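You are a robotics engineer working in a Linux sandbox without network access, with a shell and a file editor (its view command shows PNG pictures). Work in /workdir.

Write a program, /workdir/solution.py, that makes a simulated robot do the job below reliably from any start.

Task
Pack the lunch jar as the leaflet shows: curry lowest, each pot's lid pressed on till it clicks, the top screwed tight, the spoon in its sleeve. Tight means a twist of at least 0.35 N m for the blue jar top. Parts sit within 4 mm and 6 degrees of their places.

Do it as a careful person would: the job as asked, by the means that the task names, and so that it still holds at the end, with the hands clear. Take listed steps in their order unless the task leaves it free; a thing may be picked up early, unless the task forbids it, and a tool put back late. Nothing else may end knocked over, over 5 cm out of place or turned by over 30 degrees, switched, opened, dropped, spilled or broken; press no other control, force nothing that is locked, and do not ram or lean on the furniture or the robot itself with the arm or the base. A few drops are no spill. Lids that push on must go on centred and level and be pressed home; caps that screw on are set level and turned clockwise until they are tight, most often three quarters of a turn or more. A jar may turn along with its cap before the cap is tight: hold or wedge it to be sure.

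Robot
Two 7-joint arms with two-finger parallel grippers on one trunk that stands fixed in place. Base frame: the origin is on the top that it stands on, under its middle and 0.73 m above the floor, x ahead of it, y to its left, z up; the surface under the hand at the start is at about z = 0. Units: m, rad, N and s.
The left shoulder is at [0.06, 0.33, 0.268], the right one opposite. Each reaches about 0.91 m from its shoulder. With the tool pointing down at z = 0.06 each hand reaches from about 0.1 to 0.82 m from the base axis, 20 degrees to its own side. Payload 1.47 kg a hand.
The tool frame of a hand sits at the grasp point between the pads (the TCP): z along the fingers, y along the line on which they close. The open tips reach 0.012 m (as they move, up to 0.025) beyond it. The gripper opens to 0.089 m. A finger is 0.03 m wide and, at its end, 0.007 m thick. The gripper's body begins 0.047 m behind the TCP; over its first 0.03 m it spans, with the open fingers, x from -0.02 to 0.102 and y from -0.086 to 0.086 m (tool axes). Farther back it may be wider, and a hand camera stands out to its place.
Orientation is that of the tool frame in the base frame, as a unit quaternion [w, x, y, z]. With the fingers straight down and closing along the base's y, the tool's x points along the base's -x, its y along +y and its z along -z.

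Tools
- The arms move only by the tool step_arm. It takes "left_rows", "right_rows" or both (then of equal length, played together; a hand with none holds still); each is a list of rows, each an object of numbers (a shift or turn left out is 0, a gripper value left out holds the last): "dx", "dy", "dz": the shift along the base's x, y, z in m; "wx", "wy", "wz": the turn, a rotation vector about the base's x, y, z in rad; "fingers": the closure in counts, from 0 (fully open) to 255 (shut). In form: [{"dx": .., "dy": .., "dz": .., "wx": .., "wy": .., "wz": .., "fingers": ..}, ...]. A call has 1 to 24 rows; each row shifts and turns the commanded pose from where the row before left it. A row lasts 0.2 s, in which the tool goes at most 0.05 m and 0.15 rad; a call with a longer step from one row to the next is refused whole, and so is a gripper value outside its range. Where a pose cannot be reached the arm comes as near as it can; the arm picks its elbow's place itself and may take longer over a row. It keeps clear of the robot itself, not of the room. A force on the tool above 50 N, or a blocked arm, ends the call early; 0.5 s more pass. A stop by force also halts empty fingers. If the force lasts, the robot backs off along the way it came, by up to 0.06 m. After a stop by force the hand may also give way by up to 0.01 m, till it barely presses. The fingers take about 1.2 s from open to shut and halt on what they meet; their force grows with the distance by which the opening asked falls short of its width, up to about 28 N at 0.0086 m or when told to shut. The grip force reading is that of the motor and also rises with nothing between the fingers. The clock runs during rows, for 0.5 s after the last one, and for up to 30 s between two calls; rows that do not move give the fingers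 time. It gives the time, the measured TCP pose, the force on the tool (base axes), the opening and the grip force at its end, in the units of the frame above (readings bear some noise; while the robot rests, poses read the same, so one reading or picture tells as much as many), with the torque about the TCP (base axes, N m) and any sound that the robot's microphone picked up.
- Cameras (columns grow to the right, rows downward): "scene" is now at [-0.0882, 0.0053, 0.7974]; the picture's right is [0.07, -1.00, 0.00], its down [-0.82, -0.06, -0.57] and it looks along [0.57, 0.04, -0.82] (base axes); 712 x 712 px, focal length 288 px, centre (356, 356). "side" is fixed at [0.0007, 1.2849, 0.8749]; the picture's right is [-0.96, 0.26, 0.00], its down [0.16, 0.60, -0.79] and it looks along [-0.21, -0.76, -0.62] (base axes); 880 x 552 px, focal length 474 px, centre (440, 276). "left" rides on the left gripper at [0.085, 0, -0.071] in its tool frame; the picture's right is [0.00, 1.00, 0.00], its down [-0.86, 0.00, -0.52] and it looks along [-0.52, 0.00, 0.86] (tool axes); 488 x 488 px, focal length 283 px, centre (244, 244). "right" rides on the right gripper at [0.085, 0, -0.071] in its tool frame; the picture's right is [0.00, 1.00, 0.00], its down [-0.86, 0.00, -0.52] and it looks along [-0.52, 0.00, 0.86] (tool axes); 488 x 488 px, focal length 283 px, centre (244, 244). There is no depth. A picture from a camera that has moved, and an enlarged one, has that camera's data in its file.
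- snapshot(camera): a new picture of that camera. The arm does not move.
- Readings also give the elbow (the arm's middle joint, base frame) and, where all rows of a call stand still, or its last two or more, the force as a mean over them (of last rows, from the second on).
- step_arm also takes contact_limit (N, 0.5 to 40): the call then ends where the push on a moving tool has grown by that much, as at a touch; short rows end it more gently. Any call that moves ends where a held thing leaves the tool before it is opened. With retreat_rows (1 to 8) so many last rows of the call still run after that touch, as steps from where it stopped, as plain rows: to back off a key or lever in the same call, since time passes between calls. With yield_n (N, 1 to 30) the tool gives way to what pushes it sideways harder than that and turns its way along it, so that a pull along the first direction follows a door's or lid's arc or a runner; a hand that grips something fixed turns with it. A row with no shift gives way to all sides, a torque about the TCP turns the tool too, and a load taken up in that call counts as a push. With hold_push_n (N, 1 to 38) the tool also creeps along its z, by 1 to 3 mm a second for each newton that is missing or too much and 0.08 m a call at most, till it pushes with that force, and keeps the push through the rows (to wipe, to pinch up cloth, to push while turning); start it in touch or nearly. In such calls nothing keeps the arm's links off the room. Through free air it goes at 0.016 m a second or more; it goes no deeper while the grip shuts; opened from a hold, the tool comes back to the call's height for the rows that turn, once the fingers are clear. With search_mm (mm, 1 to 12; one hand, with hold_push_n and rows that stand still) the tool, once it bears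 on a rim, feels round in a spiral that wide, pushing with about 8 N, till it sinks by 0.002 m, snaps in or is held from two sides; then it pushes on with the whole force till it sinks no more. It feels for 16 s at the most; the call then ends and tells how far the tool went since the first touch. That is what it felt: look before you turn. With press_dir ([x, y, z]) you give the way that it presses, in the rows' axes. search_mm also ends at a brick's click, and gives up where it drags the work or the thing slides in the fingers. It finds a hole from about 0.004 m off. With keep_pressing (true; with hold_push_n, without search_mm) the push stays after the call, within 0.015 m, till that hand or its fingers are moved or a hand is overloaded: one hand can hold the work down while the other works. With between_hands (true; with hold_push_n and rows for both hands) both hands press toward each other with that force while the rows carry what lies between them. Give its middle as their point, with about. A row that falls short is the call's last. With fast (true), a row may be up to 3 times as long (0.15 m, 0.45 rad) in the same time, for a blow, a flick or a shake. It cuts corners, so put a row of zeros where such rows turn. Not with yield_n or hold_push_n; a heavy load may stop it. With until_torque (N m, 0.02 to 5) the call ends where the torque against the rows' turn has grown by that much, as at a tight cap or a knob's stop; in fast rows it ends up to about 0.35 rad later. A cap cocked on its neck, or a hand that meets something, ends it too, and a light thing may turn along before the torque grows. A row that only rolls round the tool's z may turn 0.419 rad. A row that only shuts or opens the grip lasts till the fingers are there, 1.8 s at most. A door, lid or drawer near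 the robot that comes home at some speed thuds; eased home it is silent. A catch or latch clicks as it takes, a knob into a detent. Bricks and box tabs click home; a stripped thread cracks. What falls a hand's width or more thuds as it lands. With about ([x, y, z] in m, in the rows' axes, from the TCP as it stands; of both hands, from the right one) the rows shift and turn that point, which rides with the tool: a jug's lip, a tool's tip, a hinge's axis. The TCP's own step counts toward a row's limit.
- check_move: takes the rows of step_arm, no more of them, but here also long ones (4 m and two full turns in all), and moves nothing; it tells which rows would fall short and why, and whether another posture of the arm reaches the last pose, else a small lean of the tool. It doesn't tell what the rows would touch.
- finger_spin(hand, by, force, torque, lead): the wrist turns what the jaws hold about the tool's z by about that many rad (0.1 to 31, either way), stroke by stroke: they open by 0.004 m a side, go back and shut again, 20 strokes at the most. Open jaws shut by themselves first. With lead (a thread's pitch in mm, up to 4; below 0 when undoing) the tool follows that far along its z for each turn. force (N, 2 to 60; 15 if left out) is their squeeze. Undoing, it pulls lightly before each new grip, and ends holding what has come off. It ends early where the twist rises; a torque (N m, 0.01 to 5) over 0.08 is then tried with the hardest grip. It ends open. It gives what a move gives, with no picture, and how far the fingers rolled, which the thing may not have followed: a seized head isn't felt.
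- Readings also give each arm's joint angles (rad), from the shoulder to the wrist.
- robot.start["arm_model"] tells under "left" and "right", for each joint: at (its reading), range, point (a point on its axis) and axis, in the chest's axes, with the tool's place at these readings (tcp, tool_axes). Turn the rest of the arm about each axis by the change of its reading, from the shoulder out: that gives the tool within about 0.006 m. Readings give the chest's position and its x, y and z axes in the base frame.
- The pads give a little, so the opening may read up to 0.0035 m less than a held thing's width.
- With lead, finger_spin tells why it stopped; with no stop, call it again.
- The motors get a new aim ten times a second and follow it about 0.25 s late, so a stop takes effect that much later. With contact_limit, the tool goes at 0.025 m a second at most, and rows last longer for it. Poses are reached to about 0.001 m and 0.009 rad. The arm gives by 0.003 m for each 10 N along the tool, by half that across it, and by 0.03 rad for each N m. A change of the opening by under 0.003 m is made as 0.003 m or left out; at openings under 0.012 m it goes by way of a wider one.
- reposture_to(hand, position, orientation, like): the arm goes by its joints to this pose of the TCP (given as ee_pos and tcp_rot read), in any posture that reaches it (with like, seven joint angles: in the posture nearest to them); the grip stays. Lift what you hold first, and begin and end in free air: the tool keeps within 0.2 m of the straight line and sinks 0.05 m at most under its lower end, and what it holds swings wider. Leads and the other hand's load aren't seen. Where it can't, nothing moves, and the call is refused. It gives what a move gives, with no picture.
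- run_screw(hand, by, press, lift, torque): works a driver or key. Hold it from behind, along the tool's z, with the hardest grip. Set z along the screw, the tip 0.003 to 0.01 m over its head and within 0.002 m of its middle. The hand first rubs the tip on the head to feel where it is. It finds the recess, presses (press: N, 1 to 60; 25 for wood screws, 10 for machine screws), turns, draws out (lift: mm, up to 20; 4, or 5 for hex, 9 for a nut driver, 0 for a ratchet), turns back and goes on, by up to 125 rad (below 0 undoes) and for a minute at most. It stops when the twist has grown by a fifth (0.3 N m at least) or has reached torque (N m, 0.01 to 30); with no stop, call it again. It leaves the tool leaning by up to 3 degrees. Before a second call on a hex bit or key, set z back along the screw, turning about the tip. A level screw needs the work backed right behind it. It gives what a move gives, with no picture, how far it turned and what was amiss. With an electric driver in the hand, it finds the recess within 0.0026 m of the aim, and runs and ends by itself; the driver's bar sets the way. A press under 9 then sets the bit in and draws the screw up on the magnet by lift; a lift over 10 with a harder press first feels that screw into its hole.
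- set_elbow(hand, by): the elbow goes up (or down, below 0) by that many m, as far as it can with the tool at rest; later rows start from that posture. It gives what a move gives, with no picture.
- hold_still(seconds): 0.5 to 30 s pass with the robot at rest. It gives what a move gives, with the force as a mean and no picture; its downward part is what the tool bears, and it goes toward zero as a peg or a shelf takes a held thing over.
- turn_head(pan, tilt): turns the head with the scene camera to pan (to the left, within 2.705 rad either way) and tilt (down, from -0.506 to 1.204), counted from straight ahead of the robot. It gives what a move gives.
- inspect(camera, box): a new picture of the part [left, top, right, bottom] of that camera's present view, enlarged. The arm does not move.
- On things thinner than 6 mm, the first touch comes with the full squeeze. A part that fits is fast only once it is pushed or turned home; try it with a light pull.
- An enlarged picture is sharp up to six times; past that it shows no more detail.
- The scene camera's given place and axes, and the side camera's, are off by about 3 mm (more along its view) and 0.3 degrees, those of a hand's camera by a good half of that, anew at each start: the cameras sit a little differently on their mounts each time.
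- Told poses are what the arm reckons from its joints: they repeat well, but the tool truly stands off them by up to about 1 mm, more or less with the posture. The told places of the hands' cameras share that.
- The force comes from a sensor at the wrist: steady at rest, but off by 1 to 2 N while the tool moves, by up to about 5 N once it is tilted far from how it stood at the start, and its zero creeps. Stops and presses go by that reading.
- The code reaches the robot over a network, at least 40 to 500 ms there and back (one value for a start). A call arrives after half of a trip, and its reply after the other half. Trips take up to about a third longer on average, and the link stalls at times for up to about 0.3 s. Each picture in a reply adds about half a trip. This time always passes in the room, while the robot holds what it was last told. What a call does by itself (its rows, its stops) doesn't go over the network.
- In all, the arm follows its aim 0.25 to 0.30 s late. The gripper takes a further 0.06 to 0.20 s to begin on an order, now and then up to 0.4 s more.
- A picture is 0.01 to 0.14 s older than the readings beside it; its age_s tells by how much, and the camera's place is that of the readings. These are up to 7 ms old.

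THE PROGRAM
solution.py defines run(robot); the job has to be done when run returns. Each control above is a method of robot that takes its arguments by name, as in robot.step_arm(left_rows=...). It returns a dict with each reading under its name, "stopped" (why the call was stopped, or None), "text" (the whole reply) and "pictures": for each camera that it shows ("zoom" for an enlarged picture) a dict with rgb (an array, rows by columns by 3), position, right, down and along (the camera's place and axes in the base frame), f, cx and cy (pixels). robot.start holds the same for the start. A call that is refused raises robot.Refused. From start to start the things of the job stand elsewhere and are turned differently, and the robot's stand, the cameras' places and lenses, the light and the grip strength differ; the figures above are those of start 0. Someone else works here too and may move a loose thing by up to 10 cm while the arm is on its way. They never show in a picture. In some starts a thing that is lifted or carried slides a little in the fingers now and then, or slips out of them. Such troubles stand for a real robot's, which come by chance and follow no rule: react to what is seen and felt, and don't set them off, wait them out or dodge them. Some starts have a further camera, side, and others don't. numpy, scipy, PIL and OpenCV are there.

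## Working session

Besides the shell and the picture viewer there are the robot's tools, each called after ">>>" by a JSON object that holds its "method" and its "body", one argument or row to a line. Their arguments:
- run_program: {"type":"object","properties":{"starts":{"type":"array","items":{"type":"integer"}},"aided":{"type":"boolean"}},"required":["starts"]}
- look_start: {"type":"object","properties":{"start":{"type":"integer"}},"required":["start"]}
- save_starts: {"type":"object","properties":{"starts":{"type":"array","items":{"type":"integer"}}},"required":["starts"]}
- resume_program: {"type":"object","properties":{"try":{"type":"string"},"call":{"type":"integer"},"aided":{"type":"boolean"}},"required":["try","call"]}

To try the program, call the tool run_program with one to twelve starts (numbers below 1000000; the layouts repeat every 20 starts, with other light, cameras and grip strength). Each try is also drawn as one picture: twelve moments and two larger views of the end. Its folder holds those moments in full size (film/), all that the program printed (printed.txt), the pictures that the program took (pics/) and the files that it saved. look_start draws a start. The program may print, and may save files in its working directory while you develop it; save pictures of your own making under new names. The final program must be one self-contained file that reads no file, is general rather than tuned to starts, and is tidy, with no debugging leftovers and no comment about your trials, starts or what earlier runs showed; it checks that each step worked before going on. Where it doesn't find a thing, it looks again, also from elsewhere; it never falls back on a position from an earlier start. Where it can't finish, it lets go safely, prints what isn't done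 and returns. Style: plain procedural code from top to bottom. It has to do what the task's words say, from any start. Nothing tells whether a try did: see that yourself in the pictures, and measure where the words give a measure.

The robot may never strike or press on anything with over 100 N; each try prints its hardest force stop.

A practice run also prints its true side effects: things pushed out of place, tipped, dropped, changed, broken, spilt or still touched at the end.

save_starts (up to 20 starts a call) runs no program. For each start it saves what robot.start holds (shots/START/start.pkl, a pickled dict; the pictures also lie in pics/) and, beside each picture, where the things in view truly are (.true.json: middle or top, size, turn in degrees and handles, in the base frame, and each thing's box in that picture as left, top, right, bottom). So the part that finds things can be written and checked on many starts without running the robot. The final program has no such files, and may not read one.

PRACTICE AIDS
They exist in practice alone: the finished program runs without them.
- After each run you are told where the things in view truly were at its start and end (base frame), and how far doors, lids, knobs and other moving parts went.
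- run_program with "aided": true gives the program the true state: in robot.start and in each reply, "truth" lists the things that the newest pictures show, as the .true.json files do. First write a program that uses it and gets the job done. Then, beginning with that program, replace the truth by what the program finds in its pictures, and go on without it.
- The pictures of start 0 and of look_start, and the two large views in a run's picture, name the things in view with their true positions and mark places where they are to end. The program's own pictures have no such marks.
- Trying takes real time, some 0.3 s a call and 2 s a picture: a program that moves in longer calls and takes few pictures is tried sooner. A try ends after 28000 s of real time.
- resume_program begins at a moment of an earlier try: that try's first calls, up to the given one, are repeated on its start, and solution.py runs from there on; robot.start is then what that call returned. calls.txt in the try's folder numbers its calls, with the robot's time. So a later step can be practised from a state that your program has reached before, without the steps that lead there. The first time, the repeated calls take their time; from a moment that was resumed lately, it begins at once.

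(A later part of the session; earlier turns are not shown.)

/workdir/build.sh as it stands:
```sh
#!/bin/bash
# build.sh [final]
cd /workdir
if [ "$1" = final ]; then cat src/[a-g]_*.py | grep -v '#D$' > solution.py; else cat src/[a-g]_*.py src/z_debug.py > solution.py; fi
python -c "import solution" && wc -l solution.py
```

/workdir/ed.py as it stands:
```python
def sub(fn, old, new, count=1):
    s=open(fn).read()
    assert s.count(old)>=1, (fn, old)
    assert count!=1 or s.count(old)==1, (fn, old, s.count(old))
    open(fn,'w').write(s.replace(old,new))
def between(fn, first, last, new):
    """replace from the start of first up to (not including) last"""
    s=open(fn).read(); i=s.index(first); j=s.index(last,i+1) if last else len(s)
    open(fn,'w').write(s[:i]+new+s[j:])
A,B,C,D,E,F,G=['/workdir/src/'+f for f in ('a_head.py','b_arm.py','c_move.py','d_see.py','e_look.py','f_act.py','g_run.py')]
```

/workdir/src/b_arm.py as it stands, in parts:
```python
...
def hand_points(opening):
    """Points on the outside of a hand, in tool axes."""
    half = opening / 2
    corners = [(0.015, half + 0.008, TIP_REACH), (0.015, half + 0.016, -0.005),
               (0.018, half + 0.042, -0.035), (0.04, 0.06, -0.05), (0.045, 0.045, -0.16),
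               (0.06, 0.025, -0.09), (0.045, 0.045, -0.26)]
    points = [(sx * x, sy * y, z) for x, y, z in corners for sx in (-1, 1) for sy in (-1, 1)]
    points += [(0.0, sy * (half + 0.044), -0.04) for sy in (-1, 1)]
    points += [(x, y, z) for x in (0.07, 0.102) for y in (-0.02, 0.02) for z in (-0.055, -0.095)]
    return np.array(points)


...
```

```bash
cd /workdir && cat src/e_look.py
```

```text
# ---------------------------------------------------------------- looking

def enlarged(robot, camera, view, points):
    """A new picture of the part of a camera's view that holds some points."""
    pixels = project(view, points)
    size = view["rgb"].shape[1::-1]
    box = [*np.clip(pixels.min(0) - 8, 0, size), *np.clip(pixels.max(0) + 8, 0, size)]
    return call(robot, "inspect", camera=camera, box=[int(edge) for edge in box])["pictures"]["zoom"]


def hand_view(hand, picture, blur=0.8):
    """A hand camera's picture, with the camera where it truly sits and the fingers marked."""
    position, axes = tool_pose(hand)
    view = prepare(picture, blur)
    view["position"] = view["position"] - axes @ arms[hand]["lens error"]
    half = opening_of(hand) / 2
    for side in (1, -1):
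        for part in (FINGER[:4], FINGER[2:]):
            hide(view, position + np.array([(x * width, side * (half + y), z) for width, y, z in part
                                            for x in (1, -1)]) @ axes.T)
    return view


def look(robot, hand):
    return hand_view(hand, call(robot, "snapshot", camera=hand)["pictures"][hand])


def hide_load(view):
    if held:
        position, axes = tool_pose(held["hand"])
        hide(view, position + load_points() @ axes.T)
    return view


def uppermost(name):
    """What shows of a pot or the jar from above: its lid or top, the pot that sticks out, or itself."""
    covers = ("top", "red lid") if name == "jar" else (name.replace("pot", "lid"),)
    return next((cover for cover in covers if base_of(cover) == name), name)


def note_place(name, pose):
    """Note where a thing was seen; the stack that it is part of goes along."""
    known = world.setdefault(name, dict(pose))
    shift_stack(name, at_height(pose["position"] - known["position"], 0.0))
    known["position"] = pose["position"]
    if name.endswith("lid"):
        known["axes"] = pose["axes"] if tilt_of(pose["axes"]) > 0.06 else turn(UP * yaw_of(pose["axes"]))


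def measure(view, name, reach=0.018, least=0.4):
    """Measure a round thing that should be within reach of where it was last seen."""
    known = world[name]
    guess = known if name.endswith("lid") else {**known, "axes": np.eye(3)}
    pose = fit_round([view], name, guess, reach, lean=name.endswith("lid"), depth=name.endswith(("lid", "top")))
    dbg("measure", name, fmt(pose), "moved", ((pose["position"] - known["position"]) * 1000).round(1), truth_of(name, pose))  #D
    if pose["score"] < least:
        lost.add(name)
        raise RuntimeError(f"the {name} is not where it was")
    note_place(name, pose)
    return dict(known)


def measure_load(view):
    """Measure how a held lid or top sits in the fingers.  Gives the view with what that hides marked."""
    position, axes = tool_pose(held["hand"])
    edges = round_edges(held["name"])
    if held["name"].endswith("lid"):
        edges = np.concatenate([edges, bar_edges()])
    x, y, z = (np.append(axis, ANY) for axis in axes.T)
    pitch, roll = np.append(ANY, axes[:, 1]), np.append(ANY, axes[:, 0])
    fits = []
    for tipped in 0.07 * np.arange(-3, 4):
        pose = {"position": position + axes @ held["position"], "axes": turn(tipped * axes[:, 1]) @ axes @ held["axes"]}
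        pose = search([view], edges, pose, [0.0012 * x, 0.001 * z], 7)
        fits.append(refine([view], edges, pose, [0.001 * x, 0.001 * y, 0.001 * z, 0.02 * pitch, 0.01 * roll]))
    pose = best_of(fits)
    dbg("load", held["name"], "%.2f" % pose["score"], ((pose["position"] - position) @ axes * 1000).round(1), "tilt", np.degrees((axes.T @ pose["axes"])[:2, 2]).round(1), "w", opening_of(held["hand"]), truth_of(held["name"], pose))  #D
    if pose["score"] < 0.4:
        raise RuntimeError(f"the {held['name']} does not sit right in the fingers")
    held.update(position=(pose["position"] - position) @ axes, axes=axes.T @ pose["axes"])
    return hide_load(view)


def look_over_table(robot):
    """The head camera's view of the table, enlarged."""
    call(robot, "turn_head", pan=0.0, tilt=1.1)
    whole = prepare(call(robot, "snapshot", camera="scene")["pictures"]["scene"])
    corners = np.array([(x, y, 0.0) for x, _ in TABLE for _, y in TABLE])
    view = hide_load(prepare(enlarged(robot, "scene", whole, corners), 1.0))
    view["position"] = view["position"] - head_error
    return view


def look_from_lookout(robot, side, yaw):
    """A hand camera's view from high over one end of the board, or over its middle."""
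    hand = held.get("hand") or ("left" if side > 0 else "right")
    place = world["board"]["position"] + [0.0, 0.2 * side, 0.33] - 0.035 * heading(yaw)
    options = [(hand, place + [x, 0.0, 0.0], pointing_down(yaw), 50 * x) for x in (0.0, 0.03, 0.06)]
    travel(robot, choose(options, opening_of(hand), None, None), place[2])
    return hide_load(look(robot, hand))


def find_things(view, names, wanted):
    """Note where the wanted ones among some things are, if the picture shows them."""
    area = TABLE[0], (world["board"]["back"], TABLE[1][1])
    taken = [world[name]["position"] for name in names if name not in wanted]
    for name in wanted:
        pose = find_round(view, name, area, world[name]["position"][2] if name in resting_on else BOARD_TOP, taken)
        dbg("found", name, fmt(pose), truth_of(name, pose))  #D
        if pose["score"] > 0.45:
            note_place(name, pose)
            taken.append(pose["position"])
            lost.discard(name)


def plan_look(place, purpose=None, hands=HANDS, yaws=ANY_YAW):
    """A plan for a hand to hover at a place with its camera on one of some sides, each with its cost."""
    options = [(hand, place, pointing_down(yaw), cost) for hand in hands for yaw, cost in yaws]
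    return choose(options, VIEW_OPENING, None, purpose)


def look_round(robot, goal, rolls):
    """Views from a planned pose with the wrist rolled to several angles, each with the tool's axes."""
    hand, views = goal["hand"], []
    set_fingers(robot, hand, VIEW_OPENING)
    for roll in rolls:
        travel(robot, rolled(goal, roll), goal["position"][2])
        views.append({**look(robot, hand), "tool": tool_pose(hand)[1]})
    return views


def find_fallen(robot, name):
    """Measure how a fallen thing lies: it may be on another, and a pot may be in the jar."""
    spot, base = world[name]["position"], base_of(name)
    views = look_round(robot, plan_look(at_height(spot, 0.27), f"to look for the {name}"), (-1.3, 1.3))
    poses = [find_round(views[0], name, (spot - 0.07, spot + 0.07), z) for z in np.arange(0, 0.17, 0.012)]
    pose = best_of(fit_round(views, name, pose, 0.003, lean=True, depth=True) for pose in poses)
    dbg("fallen", name, fmt(pose), truth_of(name, pose))  #D
    if pose["score"] > 0.45:
        shift_stack(name, pose["position"] - spot)
        note_place(name, pose)
        lost.discard(name)
        home = world["jar"]["position"] + UP * place_for(base)[1]
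        if base.endswith("pot") and np.linalg.norm(world[base]["position"] - home) < 0.012:
            note_seated(base)
            fallen.discard(name)


def survey(robot):
    """Find the board and each thing or stack on it: with the head camera, then with those of the hands."""
    view = look_over_table(robot)
    if "board" not in world:
        board = find_board(view)
        if board["score"] < 0.3:
            raise RuntimeError("the board is not to be seen")
        world["board"] = {**board, "back": board["position"][0] + BOARD_SIZE[0] / 2 + 0.03}
        world["stand"] = {"position": board["position"] + board["axes"] @ STAND_ON_BOARD,
                          "axes": board["axes"] @ turn(-UP * np.pi / 2)}
        world["spoon"] = dict(world["stand"])
    showing = [uppermost(name) for name in ROUND_THINGS if name not in resting_on and not is_held(name)]
    names = [name for name in ROUND_THINGS if name in showing]
    find_things(view, names, names)
    for name in fallen.intersection(names):
        find_fallen(robot, name)
    for side, yaw in LOOKOUTS:
        if lost.intersection(names):
            find_things(look_from_lookout(robot, side, yaw), names, [name for name in names if name in lost])
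    if lost.intersection(names):
        raise RuntimeError("not to be seen: " + ", ".join(lost.intersection(names)))


def over_jar():
    return world["jar"]["position"] + UP * (JAR_HEIGHT + 0.1)


def look_at_jar(robot, yaw):
    """A view of the jar from above, from about the side given by yaw."""
    goal = plan_look(over_jar(), yaws=[(yaw + off, 10 * abs(off)) for off in (0.0, -0.3, 0.3)])
    travel(robot, goal, goal["position"][2])
    set_fingers(robot, goal["hand"], VIEW_OPENING)
    return look(robot, goal["hand"])


def calibrate(robot, hand):
    """Find how a hand's camera sits on its mount: the jar must be at one place in views from all sides.

    That place also tells how far off the head camera saw everything.
    """
    views = look_round(robot, plan_look(over_jar(), hands=[hand]), (-2.1, 0.0, 2.1))
    guesses = [{**world["jar"], "position": world["jar"]["position"] + UP * z} for z in 0.004 * np.arange(-3, 4)]
    poses = [best_of(fit_round([view], "jar", guess, 0.024, depth=True) for guess in guesses) for view in views]
    terms = np.vstack([np.hstack([np.eye(3)[:, :2], view["tool"]]) for view in views])
    places = np.concatenate([pose["position"] - UP * BOARD_TOP for pose in poses])
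    solved = np.linalg.lstsq(terms, places, rcond=None)[0]
    dbg("calibrate", hand, (solved * 1000).round(1), "res %.2f" % (1000 * np.abs(terms @ solved - places).max()))  #D
    if min(pose["score"] for pose in poses) < 0.5 or np.abs(terms @ solved - places).max() > 0.0015:
        lost.add("jar")
        raise RuntimeError("the jar is not where it was")
    if not any(arm["calibrated"] for arm in arms.values()):
        head_error[:2] = world["jar"]["position"][:2] - solved[:2]
        for thing in world.values():
            thing["position"] = thing["position"] - head_error
    arms[hand].update({"lens error": solved[2:], "calibrated": True})
    note_place("jar", {"position": at_height(solved, BOARD_TOP)})
    views = [{**view, "position": view["position"] - view["tool"] @ solved[2:]} for view in views]
    world["jar"]["axes"] = search(views, sleeve_edges(), world["jar"], [0.015 * YAW], 210)["axes"]
    dbg("sleeve", fmt(search(views, sleeve_edges(), world["jar"], [0.015 * YAW], 0)), truth_of("jar", world["jar"]))  #D


def find_sleeve(robot):
    """Measure which way the jar's sleeve points: from where it last showed, then from other sides."""
    jar, fits = world["jar"], []
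    for turned in (0.0, 1.05, -1.05, 2.1, -2.1, 3.15):
        view = look_at_jar(robot, yaw_of(jar["axes"]) + turned)
        measure(view, "top")
        pose = search([view], sleeve_edges(), jar, [0.015 * YAW], 210)
        outward = np.append(pose["axes"][:, 0], ANY)
        fits.append(refine([view], sleeve_edges(), pose, [0.0005 * outward, 0.005 * YAW]))
        dbg("sleeve", fmt(fits[-1]), truth_of("jar", fits[-1]))  #D
        if fits[-1]["score"] > 0.45:
            break
    if best_of(fits)["score"] < 0.3:
        lost.add("top")
        raise RuntimeError("the jar's sleeve is not to be seen")
    jar["axes"] = best_of(fits)["axes"]


def in_sleeve(height):
    """A point on the sleeve's axis, at a height over the jar's foot."""
    return world["jar"]["position"] + world["jar"]["axes"] @ [SLOT_R, 0, height]


def spoon_is_sheathed(robot):
    view = look_at_jar(robot, yaw_of(world["jar"]["axes"]))
    measure(view, "top")
    edges = spoon_edges(SLEEVE_HEIGHT - SLEEVE_FLOOR, BRIGHT)
    pose = {"position": in_sleeve(SLEEVE_FLOOR), "axes": world["jar"]["axes"]}
    pose = search([view], edges, pose, [0.001 * X, 0.001 * Y], 6)
    pose = refine([view], edges, pose, [0.001 * X, 0.001 * Y, 0.01 * ROLL, 0.01 * PITCH])
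    dbg("sheathed", fmt(pose), truth_of("spoon", pose))  #D
    return pose["score"] > 0.5


def find_lying_spoon(robot):
    """Measure how the fallen spoon lies; its bowl's rim is lower than its handle when the dome is up."""
    seen = fit_lying_spoon([look_over_table(robot)], world["spoon"]["position"], 0.25)
    for side, yaw in LOOKOUTS:
        if seen["score"] < 0.7:
            view = look_from_lookout(robot, side, yaw)
            seen = best_of([seen, fit_lying_spoon([view], view["position"], 0.25)])
    spot = seen["position"] + seen["axes"][:, 2] * SPOON_LENGTH / 2
    views = look_round(robot, plan_look(at_height(spot, 0.22), "to look for the spoon"), (-1.3, 1.3))
    for view in views:
        hide(view, world["top"]["position"] + np.vstack([outline("top"), outline("top") - UP * TOP_SEAT]))
    spoon = fit_lying_spoon(views, spot, 0.08)
    dbg("lying", "%.2f" % seen["score"], fmt(spoon), "slope %.1f" % np.degrees(spoon["axes"][2, 2]), truth_of("spoon", spoon))  #D
    if spoon["score"] < 0.65:
        raise RuntimeError("the spoon is not to be seen")
    along = spoon["axes"][:, 2]
    over = turn(UP * np.pi * (along[2] < -0.02))
    world["spoon"] = {"position": spoon["position"] - UP * 0.002, "axes": lying(np.arctan2(along[1], along[0])) @ over}
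```

```bash
cd /workdir && python - <<'E'
from ed import *
sub(B,"    points += [(0.0, sy * (half + 0.044), -0.04) for sy in (-1, 1)]\n","    points += [(0.0, sy * (half + 0.044), -0.04) for sy in (-1, 1)]   # the fingers' knuckles\n")
sub(B,"for z in (-0.055, -0.095)]\n","for z in (-0.055, -0.095)]   # the camera\n")
E
./build.sh && cat src/d_see.py
```

```text
1539 solution.py


# ---------------------------------------------------------------- shapes
# An edge is a row of four vectors: a point, the edge's direction, the side that it shows
# from (zero: any) and the colour on its left less that on its right.

def ring(radius, z, facing, colour, count=48):
    """Edges round a circle, the inside on their left; facing 1 shows from outside, -1 from across."""
    out = np.array([heading(a) for a in np.linspace(0, 2 * np.pi, count, endpoint=False)])
    return np.stack([out * radius + UP * z, np.cross(UP, out), out * facing, np.tile(colour, (count, 1))], 1)


def line(first, last, colour, facing=(0, 0, 0), count=12):
    first, last = np.array(first), np.array(last)
    return np.array([[point, last - first, facing, colour] for point in np.linspace(first, last, count)])


def both_sides(edges):
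    """Edges together with their mirror image in y."""
    return np.concatenate([edges, edges * [[1, -1, 1], [-1, 1, -1], [1, -1, 1], [1, 1, 1]]])


def round_edges(name):
    """The edges of a thing that look the same however it is turned, from the middle of its foot."""
    colour, _, kind = name.rpartition(" ")
    hue = HUE[colour or "blue"]
    if kind == "lid":
        rings = [(LID_R, LID_HEIGHT, -1, hue), (LID_R, LID_HEIGHT, 1, BRIGHT), (RECESS_R, LID_HEIGHT, 0, -BRIGHT)]
    elif kind == "pot":
        top = POT_HEIGHT[colour]
        rings = [(POT_R, top, -1, hue), (POT_R, top, 1, BRIGHT), (POT_INNER_R, top, 0, -BRIGHT), (POT_R, 0, 1, hue)]
    elif kind == "top":
        rings = [(TOP_R, TOP_SHOULDER, -1, hue), (TOP_R, 0, 1, hue), (KNOB_R, TOP_DISC, 1, BRIGHT),
                 (KNOB_R, KNOB_SHOULDER, 0, BRIGHT)]
    else:
        rings = [(NECK_R, JAR_HEIGHT, -1, (BRIGHT + hue) / 1.4), (MOUTH_R, JAR_HEIGHT, 0, -BRIGHT),
                 (NECK_R, JAR_SHOULDER, 1, BRIGHT), (JAR_R, 0, 1, hue)]
    return np.concatenate([ring(*each) for each in rings])


def bar_edges():
    return both_sides(line((0.033, BAR_WIDTH / 2, LID_HEIGHT), (-0.033, BAR_WIDTH / 2, LID_HEIGHT), BRIGHT, count=20))


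def sleeve_edges():
    """The sleeve's mouth and outer wall, from the middle of the jar's foot, with x toward the sleeve."""
    near, far, half, top = SLOT_R + SLOT_DEPTH / 2, SLOT_R - SLOT_DEPTH / 2, SLOT_WIDTH / 2, SLEEVE_HEIGHT
    side, outward = SLEEVE_WIDTH / 2, (1, 0, 0.2)
    return both_sides(np.concatenate([
        line((near, 0, top), (near, half, top), -BRIGHT, outward, 5),
        line((near, half, top), (far, half, top), -BRIGHT, outward, 5),
        line((far, half, top), (far, 0, top), -BRIGHT, outward, 5),
        line((SLEEVE_R, side, top), (SLOT_R - 0.004, side, top), ANY, outward, 5),
        line((SLEEVE_R, 0, top), (SLEEVE_R, side, top), ANY, outward, 5),
        line((SLEEVE_R, side, SLEEVE_FOOT), (SLEEVE_R, side, top), ANY, outward, 10),
        line((SLEEVE_R, 0, SLEEVE_FOOT), (SLEEVE_R, side, SLEEVE_FOOT), HUE["blue"], outward, 5)]))


def spoon_edges(lowest=0.0, colour=ANY):
    """The spoon from lowest up, from the middle of the handle's end, with x to the bowl's flat side."""
    front, half, middle = HANDLE_THICKNESS / 2, HANDLE_WIDTH / 2, SPOON_LENGTH - BOWL_LENGTH / 2
    bowl = [[(BOWL_RIM, BOWL_WIDTH / 2 * np.sin(a), middle - BOWL_LENGTH / 2 * np.cos(a)),
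             (0, BOWL_WIDTH * np.cos(a), BOWL_LENGTH * np.sin(a)), ANY, colour] for a in np.linspace(0.55, 3.05, 24)]
    handle = line((front, half, lowest), (front, half, SPOON_LENGTH - BOWL_LENGTH), colour, count=16)
    return both_sides(np.concatenate([bowl, handle, line((front, 0, lowest), (front, half, lowest), colour, count=6)]))


def standing_spoon_edges():
    """The spoon together with the front of its stand."""
    x, y, z = STAND_SIZE * [0.5, 0.5, 1]
    stand = [line((x, 0, z), (x, y, z), ANY, count=8), line((x, y, z), (-x, y, z), ANY, count=8),
             line((x, y, 0), (x, y, z), ANY, count=6), line((x, 0, 0), (x, y, 0), ANY, count=6)]
    return np.concatenate([spoon_edges(z, HUE["pale"]), both_sides(np.concatenate(stand))])


def board_edges():
    x, y = np.array(BOARD_SIZE) / 2
    corners = [(x, -y, BOARD_TOP), (x, y, BOARD_TOP), (-x, y, BOARD_TOP), (-x, -y, BOARD_TOP)]
    return np.concatenate([line(corners[k - 1], corners[k], HUE["wood"], count=30) for k in range(4)])


# ---------------------------------------------------------------- pictures

def project(view, points):
    offset = points - view["position"]
    depth = np.maximum(offset @ view["along"], 1e-3)
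    return np.stack([view["cx"] + view["f"] * (offset @ view["right"]) / depth,
                     view["cy"] + view["f"] * (offset @ view["down"]) / depth], -1)


def sample(image, pixels):
    """An image's values at rows of pixel places; zero outside it."""
    return cv2.remap(image, (pixels - 0.5).astype(np.float32), None, cv2.INTER_LINEAR)


def prepare(picture, blur=0.8):
    """A picture with its colour gradients, evened out in contrast, and a plane that marks what is in view."""
    view = {key: np.array(picture[key], float) for key in ("position", "right", "down", "along", "f", "cx", "cy")}
    view["rgb"] = np.asarray(picture["rgb"])[..., :3].astype(np.float32)
    level = np.log(cv2.GaussianBlur(view["rgb"], (0, 0), blur) + 25)
    du, dv = cv2.Sobel(level, cv2.CV_32F, 1, 0) / 8, cv2.Sobel(level, cv2.CV_32F, 0, 1) / 8
    energy = cv2.GaussianBlur((du * du + dv * dv).sum(2), (0, 0), 3 * blur) + (0.03 / blur) ** 2
    view["du"], view["dv"] = du / np.sqrt(energy)[..., None], dv / np.sqrt(energy)[..., None]
    view["seen"] = np.ones_like(energy)
    return view


def hide(view, points):
    """Mark what lies behind the hull of some points as out of view."""
    hull = cv2.convexHull(project(view, points).astype(np.int32))
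    cv2.fillConvexPoly(view["seen"], hull, 0)
    cv2.polylines(view["seen"], [hull], True, 0, 7)


def edge_score(views, edges, positions, axes):
    """How well a shape's edges lie on those of the pictures, for each of many poses."""
    if len(positions) > BATCH:
        parts = [slice(first, first + BATCH) for first in range(0, len(positions), BATCH)]
        return np.concatenate([edge_score(views, edges, positions[part], axes[part] if axes.ndim == 3 else axes)
                               for part in parts])
    points, tangents, facing = (edges[:, k] @ np.swapaxes(axes, -1, -2) for k in range(3))
    points = points + positions[:, None]
    found, counted = 0.0, 0.1 * len(edges)
    for view in views:
        pixels = project(view, points)
        way = project(view, points + 1e-4 * tangents) - pixels
        way /= np.linalg.norm(way, axis=-1, keepdims=True) + 1e-12
        du, dv = sample(view["du"], pixels), sample(view["dv"], pixels)
        across, along = du * way[..., 1:] - dv * way[..., :1], du * way[..., :1] + dv * way[..., 1:]
        strength = (0.5 * np.linalg.norm(across, axis=-1) + 0.5 * (across * edges[:, 3]).sum(-1)
                    - 0.5 * np.linalg.norm(along, axis=-1))
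        weight = sample(view["seen"], pixels) * (((view["position"] - points) * facing).sum(-1) >= 0)
        found, counted = found + (weight * strength).sum(1), counted + weight.sum(1)
    return found / counted


def search(views, edges, pose, moves, count):
    """The best pose on a grid of up to count steps of each move (a shift and a turn, six numbers)."""
    steps = np.stack(np.meshgrid(*[np.arange(-count, count + 1)] * len(moves)), -1).reshape(-1, len(moves))
    changes = steps @ np.array(moves)
    positions, axes = pose["position"] + changes[:, :3], turn(changes[:, 3:]) @ pose["axes"]
    scores = edge_score(views, edges, positions, axes) - 1e-6 * np.abs(steps).sum(1)
    best = int(np.argmax(scores))
    return {"position": positions[best], "axes": axes[best], "score": float(scores[best])}


def refine(views, edges, pose, moves):
    """Climb to the nearest best pose in ever smaller steps."""
    for scale in (1, 0.5, 0.25, 0.1):
        for _ in range(12):
            before, pose = pose, search(views, edges, pose, scale * np.array(moves), 1)
            if np.array_equal(before["position"], pose["position"]) and np.allclose(before["axes"], pose["axes"]):
                break
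    return pose


def best_of(poses):
    return max(poses, key=lambda pose: pose["score"])


def colour_mask(view, colour):
    hue, saturation, value = np.moveaxis(cv2.cvtColor(view["rgb"] / 255, cv2.COLOR_RGB2HSV), -1, 0)
    middle, spread, least = COLOUR_RANGE[colour]
    inside = (np.abs((hue - middle + 180) % 360 - 180) < spread) & (saturation > least) & (value > 0.08)
    return inside.astype(np.float32) * view["seen"]


def level_grid(low, high, z, spacing):
    x, y = np.meshgrid(np.arange(low[0], high[0], spacing), np.arange(low[1], high[1], spacing))
    return np.stack([x, y, np.full_like(x, z)], -1)


def find_board(view):
    """The board's place on the table: from its long edges first, then from its ends."""
    pose = {"position": at_height(np.mean(TABLE, 0), 0.0), "axes": np.eye(3)}
    pose = search([view], board_edges(), pose, [0.003 * X, 0.005 * YAW], 45)
    pose = search([view], board_edges(), pose, [0.002 * Y], 120)
    return refine([view], board_edges(), pose, [0.002 * X, 0.002 * Y, 0.01 * YAW])


def find_round(view, name, area, z, taken=()):
    """The best place in an area for a round thing with its foot at z, away from the taken places."""
    colour, _, kind = name.rpartition(" ")
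    radius, height = {"lid": (0.041, LID_HEIGHT), "pot": (POT_R - 0.002, POT_HEIGHT.get(colour)),
                      "top": (0.043, TOP_DISC), "jar": (JAR_R, JAR_HEIGHT / 2)}[kind]
    places = level_grid(*area, z, 0.003)
    mask = cv2.blur(colour_mask(view, colour or "blue"), (3, 3))
    match = sum(sample(mask, project(view, places + point)) for point in ring(radius, height, 0, ANY, 16)[:, 0]) / 16
    for place in taken:
        match[np.linalg.norm(places[..., :2] - place[:2], axis=-1) < 0.06] = 0
    likely = np.argsort(-match.ravel())[:np.clip((match > 0.2).sum(), 2500, 25000)]
    places, match = places.reshape(-1, 3)[likely], match.ravel()[likely]
    scores = edge_score([view], round_edges(name), places, np.eye(3)) * np.minimum(1, match / 0.2)
    found = []
    for _ in range(3):
        pose = {"position": places[np.argmax(scores)], "axes": np.eye(3)}
        scores[np.linalg.norm(places - pose["position"], axis=1) < 0.03] = -1
        found.append(fit_round([view], name, pose, 0.003, lean=kind == "lid"))
    return best_of(found)


def fit_round(views, name, guess, reach, lean=False, depth=False):
    """Fit a round thing within reach of a guess; with lean its tilt is free, with depth its distance."""
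    edges, starts, moves = round_edges(name), [guess], [0.001 * X, 0.001 * Y]
    if depth:
        sight = guess["position"] - views[0]["position"]
        moves.append(0.002 * np.append(sight / np.linalg.norm(sight), ANY))
    if lean:
        moves += [0.04 * ROLL, 0.04 * PITCH]
        starts += [{**guess, "axes": turn(0.25 * heading(a))} for a in YAWS[::2]]
    starts = [search(views, edges, start, [0.0015 * X, 0.0015 * Y], round(reach / 0.0015)) for start in starts]
    pose = best_of(refine(views, edges, start, moves) for start in starts)
    if name.endswith("lid"):
        spin = np.append(ANY, pose["axes"][:, 2])
        pose = search(views, bar_edges(), pose, [0.03 * spin], 53)
        bar = refine(views, bar_edges(), pose, [0.015 * spin])
        pose = refine(views, np.concatenate([edges, bar_edges()]), bar, moves[:2] + [0.01 * spin])
        pose["score"] = min(pose["score"], 1.35 * bar["score"])
    return pose


def fit_lying_spoon(views, spot, reach):
    """The best pose for the spoon lying within reach of a spot: its bowl is looked for first, then its handle."""
    edges, middle = spoon_edges(0.0, HUE["pale"]), UP * (SPOON_LENGTH - BOWL_LENGTH / 2)
    edges[:, 0] -= middle
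    bowl, poses = edges[edges[:, 0, 2] > -BOWL_LENGTH / 2], []
    for z in (0.004, BOARD_TOP + 0.004):
        places = level_grid(spot - reach, spot + reach, z, 0.003).reshape(-1, 3)
        scores = np.max([edge_score(views, bowl, places, lying(yaw)) for yaw in YAWS[:6]], 0)
        poses += [search(views, edges, {"position": place, "axes": lying(0.0)}, [0.03 * YAW], 105)
                  for place in places[np.argsort(-scores)[:100]]]
    pose = best_of(poses)
    pitch = np.append(ANY, pose["axes"][:, 1])
    pose = refine(views, edges, pose, [0.001 * X, 0.001 * Y, 0.002 * Z, 0.01 * YAW, 0.02 * pitch])
    return {**pose, "position": pose["position"] - pose["axes"] @ middle}
```

>>> {"method": "run_program", "body": {
  "starts": [260,261,262,263,264,265,266,267,268,269,270,271]
}}

```text
start 260: the program ran to its end; ended at 464 s after 272 calls; force stops 0; side effects: none; picture: runs/052_start260/film.png
truly, at the start (base frame, m): lunch jar middle [0.265, -0.007, 0.064], turned -90.0 degrees; yellow curry pot middle [0.235, 0.125, 0.032], turned -90.0 degrees; green rice pot middle [0.355, 0.134, 0.03], turned 89.0 degrees; red relish pot middle [0.235, -0.145, 0.025], turned -90.0 degrees; lunch spoon middle [0.365, -0.264, 0.076], turned -90.0 degrees; yellow pot lid middle [0.235, 0.25, 0.019], turned -90.0 degrees; green pot lid middle [0.371, 0.268, 0.019], turned 39.0 degrees; red pot lid middle [0.235, -0.268, 0.019], turned -90.0 degrees; blue jar top middle [0.379, -0.156, 0.039], turned 175.0 degrees; hand mill leaflet middle [0.577, -0.22, 0.133], turned -90.0 degrees; lunch jar leaflet middle [0.567, 0.284, 0.133], turned -92.0 degrees; beech board middle [0.3, 0.0, 0.021], turned -90.0 degrees
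truly, at the end (base frame, m): lunch jar middle [0.264, -0.005, 0.064], turned -89.0 degrees; yellow curry pot middle [0.264, 0.002, 0.04], turned -89.0 degrees; green rice pot middle [0.264, 0.002, 0.082], turned 0.0 degrees; red relish pot middle [0.264, 0.0, 0.117], turned -90.0 degrees; lunch spoon middle [0.266, -0.057, 0.088], turned -89.0 degrees; yellow pot lid middle [0.264, 0.002, 0.057], turned -89.0 degrees; green pot lid middle [0.264, 0.002, 0.097], turned -89.0 degrees; red pot lid middle [0.264, 0.0, 0.127], turned -90.0 degrees; blue jar top middle [0.264, 0.002, 0.131], turned -148.0 degrees

start 261: the program ran to its end; ended at 460 s after 269 calls; force stops 0; side effects: none; picture: runs/052_start261/film.png
truly, at the start (base frame, m): lunch jar middle [0.339, -0.062, 0.064], turned -165.0 degrees; yellow curry pot middle [0.235, 0.075, 0.032], turned -90.0 degrees; green rice pot middle [0.415, 0.067, 0.03], turned 93.0 degrees; red relish pot middle [0.235, -0.195, 0.025], turned -90.0 degrees; lunch spoon middle [0.365, -0.314, 0.076], turned -90.0 degrees; yellow pot lid middle [0.245, 0.252, 0.019], turned 59.0 degrees; green pot lid middle [0.414, 0.243, 0.019], turned -91.0 degrees; red pot lid middle [0.267, -0.351, 0.019], turned 6.0 degrees; blue jar top middle [0.391, -0.198, 0.039], turned -84.0 degrees; lunch jar leaflet middle [0.577, 0.17, 0.133], turned -90.0 degrees; hand mill leaflet middle [0.577, -0.27, 0.133], turned -90.0 degrees; beech board middle [0.3, -0.05, 0.021], turned -90.0 degrees
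truly, at the end (base frame, m): lunch jar middle [0.34, -0.06, 0.064], turned -166.0 degrees; yellow curry pot middle [0.347, -0.058, 0.04], turned -136.0 degrees; green rice pot middle [0.347, -0.059, 0.082], turned 46.0 degrees; red relish pot middle [0.347, -0.058, 0.117], turned -16.0 degrees; lunch spoon middle [0.29, -0.072, 0.088], turned -166.0 degrees; yellow pot lid middle [0.347, -0.058, 0.057], turned 14.0 degrees; green pot lid middle [0.347, -0.059, 0.097], turned -166.0 degrees; red pot lid middle [0.347, -0.058, 0.127], turned -166.0 degrees; blue jar top middle [0.347, -0.059, 0.131], turned -49.0 degrees

start 262: the program ran to its end; ended at 508 s after 276 calls; force stops 0; side effects: none; picture: runs/052_start262/film.png
truly, at the start (base frame, m): lunch jar middle [0.315, 0.043, 0.064], turned -90.0 degrees; yellow curry pot middle [0.285, 0.175, 0.032], turned -90.0 degrees; green rice pot middle [0.442, 0.078, 0.03], turned -24.0 degrees; red relish pot middle [0.285, -0.095, 0.025], turned -90.0 degrees; lunch spoon middle [0.415, -0.214, 0.076], turned -90.0 degrees; yellow pot lid middle [0.23, 0.286, 0.019], turned -170.0 degrees; green pot lid middle [0.457, 0.282, 0.019], turned 90.0 degrees; red pot lid middle [0.207, -0.223, 0.016], turned -79.0 degrees; blue jar top middle [0.439, -0.121, 0.039], turned -171.0 degrees; beech board middle [0.35, 0.05, 0.021], turned -90.0 degrees; hand mill leaflet middle [0.627, -0.17, 0.133], turned -90.0 degrees; lunch jar leaflet middle [0.63, 0.314, 0.133], turned -90.0 degrees
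truly, at the end (base frame, m): lunch jar middle [0.313, 0.044, 0.064], turned -94.0 degrees; yellow curry pot middle [0.313, 0.051, 0.04], turned -93.0 degrees; green rice pot middle [0.314, 0.051, 0.082], turned -148.0 degrees; red relish pot middle [0.314, 0.052, 0.117], turned -94.0 degrees; lunch spoon middle [0.309, -0.007, 0.088], turned -94.0 degrees; yellow pot lid middle [0.313, 0.051, 0.057], turned -93.0 degrees; green pot lid middle [0.314, 0.051, 0.097], turned -94.0 degrees; red pot lid middle [0.314, 0.052, 0.127], turned -94.0 degrees; blue jar top middle [0.313, 0.051, 0.131], turned -143.0 degrees

start 263: the program ran to its end; ended at 521 s after 276 calls; force stops 0; side effects: none; picture: runs/052_start263/film.png
truly, at the start (base frame, m): lunch jar middle [0.313, 0.042, 0.064], turned -90.0 degrees; yellow curry pot middle [0.283, 0.174, 0.032], turned -90.0 degrees; green rice pot middle [0.448, 0.077, 0.03], turned -123.0 degrees; red relish pot middle [0.283, -0.096, 0.025], turned -90.0 degrees; lunch spoon middle [0.414, -0.215, 0.076], turned -90.0 degrees; yellow pot lid middle [0.266, 0.316, 0.019], turned -124.0 degrees; green pot lid middle [0.442, 0.361, 0.019], turned -137.0 degrees; red pot lid middle [0.237, -0.262, 0.019], turned -139.0 degrees; blue jar top middle [0.413, -0.096, 0.039], turned -90.0 degrees; lunch jar leaflet middle [0.627, 0.27, 0.133], turned -90.0 degrees; beech board middle [0.348, 0.049, 0.021], turned -90.0 degrees; hand mill leaflet middle [0.627, -0.17, 0.133], turned -90.0 degrees
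truly, at the end (base frame, m): lunch jar middle [0.312, 0.043, 0.064], turned -92.0 degrees; yellow curry pot middle [0.312, 0.05, 0.04], turned -92.0 degrees; green rice pot middle [0.312, 0.05, 0.082], turned 114.0 degrees; red relish pot middle [0.312, 0.049, 0.117], turned -91.0 degrees; lunch spoon middle [0.311, -0.008, 0.088], turned -92.0 degrees; yellow pot lid middle [0.312, 0.05, 0.057], turned -92.0 degrees; green pot lid middle [0.312, 0.05, 0.097], turned 87.0 degrees; red pot lid middle [0.312, 0.049, 0.127], turned 88.0 degrees; blue jar top middle [0.312, 0.05, 0.131], turned -57.0 degrees

start 264: the program ran to its end; ended at 533 s after 275 calls; force stops 0; side effects: none; picture: runs/052_start264/film.png
truly, at the start (base frame, m): lunch jar middle [0.265, 0.043, 0.064], turned -90.0 degrees; yellow curry pot middle [0.235, 0.175, 0.032], turned -90.0 degrees; green rice pot middle [0.398, 0.194, 0.03], turned -52.0 degrees; red relish pot middle [0.235, -0.095, 0.025], turned -90.0 degrees; lunch spoon middle [0.365, -0.214, 0.076], turned -90.0 degrees; yellow pot lid middle [0.228, 0.311, 0.019], turned 86.0 degrees; green pot lid middle [0.345, 0.334, 0.019], turned 12.0 degrees; red pot lid middle [0.24, -0.253, 0.019], turned -141.0 degrees; blue jar top middle [0.365, -0.095, 0.039], turned -90.0 degrees; lunch jar leaflet middle [0.577, 0.27, 0.133], turned -90.0 degrees; hand mill leaflet middle [0.577, -0.17, 0.133], turned -90.0 degrees; beech board middle [0.3, 0.05, 0.021], turned -90.0 degrees
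truly, at the end (base frame, m): lunch jar middle [0.264, 0.045, 0.064], turned -90.0 degrees; yellow curry pot middle [0.264, 0.051, 0.04], turned -90.0 degrees; green rice pot middle [0.264, 0.052, 0.082], turned -149.0 degrees; red relish pot middle [0.266, 0.051, 0.117], turned -91.0 degrees; lunch spoon middle [0.263, -0.007, 0.088], turned -90.0 degrees; yellow pot lid middle [0.264, 0.051, 0.057], turned 90.0 degrees; green pot lid middle [0.264, 0.052, 0.097], turned -91.0 degrees; red pot lid middle [0.266, 0.051, 0.127], turned 89.0 degrees; blue jar top middle [0.264, 0.052, 0.131], turned -54.0 degrees

start 265: the program ran to its end; ended at 617 s after 273 calls; force stops 0; side effects: none; picture: runs/052_start265/film.png
truly, at the start (base frame, m): lunch jar middle [0.315, -0.057, 0.064], turned -90.0 degrees; yellow curry pot middle [0.285, 0.075, 0.032], turned -90.0 degrees; green rice pot middle [0.448, -0.055, 0.03], turned -158.0 degrees; red relish pot middle [0.285, -0.195, 0.025], turned -90.0 degrees; lunch spoon middle [0.415, -0.314, 0.076], turned -90.0 degrees; yellow pot lid middle [0.319, 0.247, 0.019], turned -19.0 degrees; green pot lid middle [0.444, 0.274, 0.019], turned 91.0 degrees; red pot lid middle [0.306, -0.352, 0.019], turned -147.0 degrees; blue jar top middle [0.415, -0.195, 0.039], turned -90.0 degrees; hand mill leaflet middle [0.627, -0.27, 0.133], turned -90.0 degrees; beech board middle [0.35, -0.05, 0.021], turned -90.0 degrees; lunch jar leaflet middle [0.627, 0.214, 0.133], turned -92.0 degrees
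truly, at the end (base frame, m): lunch jar middle [0.315, -0.055, 0.064], turned -92.0 degrees; yellow curry pot middle [0.316, -0.048, 0.04], turned -92.0 degrees; green rice pot middle [0.316, -0.048, 0.082], turned 110.0 degrees; red relish pot middle [0.316, -0.047, 0.117], turned -93.0 degrees; lunch spoon middle [0.314, -0.106, 0.088], turned -92.0 degrees; yellow pot lid middle [0.316, -0.048, 0.057], turned 88.0 degrees; green pot lid middle [0.316, -0.048, 0.097], turned -92.0 degrees; red pot lid middle [0.316, -0.047, 0.127], turned -92.0 degrees; blue jar top middle [0.316, -0.048, 0.131], turned -56.0 degrees

start 266: the program ran to its end; ended at 571 s after 272 calls; force stops 0; side effects: none; picture: runs/052_start266/film.png
truly, at the start (base frame, m): lunch jar middle [0.312, -0.067, 0.064], turned -91.0 degrees; yellow curry pot middle [0.283, 0.065, 0.032], turned -91.0 degrees; green rice pot middle [0.445, 0.105, 0.03], turned -15.0 degrees; red relish pot middle [0.28, -0.205, 0.025], turned -91.0 degrees; lunch spoon middle [0.409, -0.325, 0.076], turned -91.0 degrees; yellow pot lid middle [0.247, 0.183, 0.019], turned -158.0 degrees; green pot lid middle [0.413, 0.23, 0.019], turned 87.0 degrees; red pot lid middle [0.326, -0.369, 0.019], turned -173.0 degrees; blue jar top middle [0.453, -0.122, 0.039], turned -87.0 degrees; hand mill leaflet middle [0.627, -0.27, 0.133], turned -90.0 degrees; lunch jar leaflet middle [0.627, 0.215, 0.133], turned -90.0 degrees; beech board middle [0.347, -0.06, 0.021], turned -91.0 degrees
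truly, at the end (base frame, m): lunch jar middle [0.311, -0.064, 0.064], turned -93.0 degrees; yellow curry pot middle [0.312, -0.058, 0.04], turned -93.0 degrees; green rice pot middle [0.312, -0.058, 0.082], turned -168.0 degrees; red relish pot middle [0.312, -0.058, 0.117], turned -63.0 degrees; lunch spoon middle [0.309, -0.116, 0.088], turned -93.0 degrees; yellow pot lid middle [0.312, -0.058, 0.057], turned -93.0 degrees; green pot lid middle [0.312, -0.058, 0.097], turned -93.0 degrees; red pot lid middle [0.312, -0.058, 0.127], turned -93.0 degrees; blue jar top middle [0.312, -0.057, 0.131], turned -59.0 degrees

start 267: the program ran to its end; ended at 513 s after 271 calls; force stops 0; side effects: none; picture: runs/052_start267/film.png
truly, at the start (base frame, m): lunch jar middle [0.315, -0.057, 0.064], turned -90.0 degrees; yellow curry pot middle [0.285, 0.075, 0.032], turned -90.0 degrees; green rice pot middle [0.441, 0.071, 0.03], turned -90.0 degrees; red relish pot middle [0.285, -0.195, 0.025], turned -90.0 degrees; lunch spoon middle [0.415, -0.314, 0.076], turned -90.0 degrees; yellow pot lid middle [0.278, 0.263, 0.019], turned -35.0 degrees; green pot lid middle [0.436, 0.261, 0.019], turned -164.0 degrees; red pot lid middle [0.294, -0.365, 0.019], turned 39.0 degrees; blue jar top middle [0.439, -0.216, 0.039], turned 70.0 degrees; lunch jar leaflet middle [0.606, 0.205, 0.133], turned -89.0 degrees; hand mill leaflet middle [0.627, -0.27, 0.133], turned -90.0 degrees; beech board middle [0.35, -0.05, 0.021], turned -90.0 degrees
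truly, at the end (base frame, m): lunch jar middle [0.315, -0.056, 0.064], turned -91.0 degrees; yellow curry pot middle [0.316, -0.049, 0.04], turned -91.0 degrees; green rice pot middle [0.315, -0.048, 0.082], turned -1.0 degrees; red relish pot middle [0.316, -0.048, 0.117], turned -92.0 degrees; lunch spoon middle [0.314, -0.109, 0.088], turned -91.0 degrees; yellow pot lid middle [0.316, -0.049, 0.057], turned 88.0 degrees; green pot lid middle [0.315, -0.048, 0.097], turned -91.0 degrees; red pot lid middle [0.316, -0.048, 0.127], turned 89.0 degrees; blue jar top middle [0.315, -0.049, 0.131], turned 106.0 degrees

start 268: the program ran to its end; ended at 480 s after 274 calls; force stops 0; side effects: none; picture: runs/052_start268/film.png
truly, at the start (base frame, m): lunch jar middle [0.315, -0.007, 0.064], turned -90.0 degrees; yellow curry pot middle [0.285, 0.125, 0.032], turned -90.0 degrees; green rice pot middle [0.451, 0.082, 0.03], turned -156.0 degrees; red relish pot middle [0.289, -0.168, 0.025], turned 164.0 degrees; lunch spoon middle [0.415, -0.264, 0.076], turned -90.0 degrees; yellow pot lid middle [0.278, 0.265, 0.019], turned -100.0 degrees; green pot lid middle [0.457, 0.286, 0.019], turned 162.0 degrees; red pot lid middle [0.26, -0.293, 0.019], turned -81.0 degrees; blue jar top middle [0.45, -0.064, 0.039], turned 93.0 degrees; beech board middle [0.35, 0.0, 0.021], turned -90.0 degrees; hand mill leaflet middle [0.627, -0.22, 0.133], turned -90.0 degrees; lunch jar leaflet middle [0.627, 0.22, 0.133], turned -90.0 degrees
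truly, at the end (base frame, m): lunch jar middle [0.315, -0.004, 0.064], turned -91.0 degrees; yellow curry pot middle [0.315, 0.004, 0.04], turned -91.0 degrees; green rice pot middle [0.316, 0.002, 0.082], turned 172.0 degrees; red relish pot middle [0.315, 0.004, 0.117], turned 133.0 degrees; lunch spoon middle [0.314, -0.055, 0.088], turned -91.0 degrees; yellow pot lid middle [0.315, 0.004, 0.057], turned -91.0 degrees; green pot lid middle [0.316, 0.002, 0.097], turned 89.0 degrees; red pot lid middle [0.315, 0.004, 0.127], turned -91.0 degrees; blue jar top middle [0.315, 0.003, 0.131], turned 122.0 degrees

start 269: the program ran to its end; ended at 615 s after 306 calls; force stops 0; side effects: none; picture: runs/052_start269/film.png
truly, at the start (base frame, m): lunch jar middle [0.265, 0.093, 0.064], turned -90.0 degrees; yellow curry pot middle [0.235, 0.225, 0.032], turned -90.0 degrees; green rice pot middle [0.4, 0.202, 0.03], turned -145.0 degrees; red relish pot middle [0.235, -0.045, 0.025], turned -90.0 degrees; lunch spoon middle [0.365, -0.164, 0.076], turned -90.0 degrees; yellow pot lid middle [0.201, 0.408, 0.019], turned -54.0 degrees; green pot lid middle [0.341, 0.417, 0.019], turned -61.0 degrees; red pot lid middle [0.272, -0.182, 0.019], turned -69.0 degrees; blue jar top middle [0.365, -0.045, 0.039], turned -90.0 degrees; hand mill leaflet middle [0.577, -0.12, 0.133], turned -90.0 degrees; lunch jar leaflet middle [0.577, 0.32, 0.133], turned -90.0 degrees; beech board middle [0.3, 0.1, 0.021], turned -90.0 degrees
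truly, at the end (base frame, m): lunch jar middle [0.266, 0.093, 0.064], turned -93.0 degrees; yellow curry pot middle [0.268, 0.1, 0.04], turned -94.0 degrees; green rice pot middle [0.268, 0.1, 0.082], turned -118.0 degrees; red relish pot middle [0.267, 0.1, 0.117], turned -94.0 degrees; lunch spoon middle [0.264, 0.042, 0.088], turned -93.0 degrees; yellow pot lid middle [0.268, 0.1, 0.057], turned -93.0 degrees; green pot lid middle [0.268, 0.1, 0.097], turned -93.0 degrees; red pot lid middle [0.267, 0.1, 0.127], turned -93.0 degrees; blue jar top middle [0.267, 0.1, 0.131], turned -91.0 degrees
Trouble: the red lid slipped from the fingers

start 270: the program ran to its end; ended at 594 s after 272 calls; force stops 0; side effects: none; picture: runs/052_start270/film.png
truly, at the start (base frame, m): lunch jar middle [0.343, -0.048, 0.064], turned -87.0 degrees; yellow curry pot middle [0.283, 0.092, 0.032], turned -89.0 degrees; green rice pot middle [0.413, 0.094, 0.03], turned -89.0 degrees; red relish pot middle [0.287, -0.178, 0.025], turned -89.0 degrees; lunch spoon middle [0.419, -0.296, 0.076], turned -89.0 degrees; yellow pot lid middle [0.282, 0.217, 0.019], turned -89.0 degrees; green pot lid middle [0.432, 0.249, 0.019], turned 108.0 degrees; red pot lid middle [0.216, -0.301, 0.017], turned -121.0 degrees; blue jar top middle [0.417, -0.176, 0.039], turned -89.0 degrees; beech board middle [0.35, -0.032, 0.021], turned -89.0 degrees; lunch jar leaflet middle [0.611, 0.186, 0.133], turned -92.0 degrees; hand mill leaflet middle [0.627, -0.27, 0.133], turned -90.0 degrees
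truly, at the end (base frame, m): lunch jar middle [0.343, -0.047, 0.064], turned -86.0 degrees; yellow curry pot middle [0.342, -0.041, 0.04], turned 154.0 degrees; green rice pot middle [0.343, -0.041, 0.082], turned -150.0 degrees; red relish pot middle [0.342, -0.04, 0.117], turned -30.0 degrees; lunch spoon middle [0.346, -0.099, 0.088], turned -86.0 degrees; yellow pot lid middle [0.342, -0.041, 0.057], turned 94.0 degrees; green pot lid middle [0.343, -0.041, 0.097], turned 94.0 degrees; red pot lid middle [0.342, -0.039, 0.128], turned 94.0 degrees; blue jar top middle [0.342, -0.04, 0.131], turned -52.0 degrees

start 271: the program ran to its end; ended at 562 s after 286 calls; force stops 0; side effects: none; picture: runs/052_start271/film.png
truly, at the start (base frame, m): lunch jar middle [0.338, 0.064, 0.064], turned 8.0 degrees; yellow curry pot middle [0.289, 0.185, 0.032], turned -90.0 degrees; green rice pot middle [0.419, 0.184, 0.03], turned -90.0 degrees; red relish pot middle [0.287, -0.085, 0.025], turned -90.0 degrees; lunch spoon middle [0.416, -0.206, 0.076], turned -90.0 degrees; yellow pot lid middle [0.266, 0.341, 0.019], turned 140.0 degrees; green pot lid middle [0.404, 0.305, 0.019], turned 166.0 degrees; red pot lid middle [0.212, -0.213, 0.017], turned 23.0 degrees; blue jar top middle [0.417, -0.086, 0.039], turned -90.0 degrees; lunch jar leaflet middle [0.625, 0.3, 0.133], turned -88.0 degrees; hand mill leaflet middle [0.627, -0.17, 0.133], turned -90.0 degrees; beech board middle [0.353, 0.059, 0.021], turned -90.0 degrees
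truly, at the end (base frame, m): lunch jar middle [0.338, 0.065, 0.064], turned 8.0 degrees; yellow curry pot middle [0.332, 0.063, 0.04], turned 158.0 degrees; green rice pot middle [0.331, 0.064, 0.082], turned -116.0 degrees; red relish pot middle [0.332, 0.064, 0.117], turned -82.0 degrees; lunch spoon middle [0.389, 0.072, 0.088], turned 8.0 degrees; yellow pot lid middle [0.332, 0.063, 0.057], turned 9.0 degrees; green pot lid middle [0.331, 0.064, 0.097], turned -172.0 degrees; red pot lid middle [0.332, 0.064, 0.127], turned 8.0 degrees; blue jar top middle [0.331, 0.064, 0.131], turned -54.0 degrees
Trouble: the green lid does not stay put in the fingers
```

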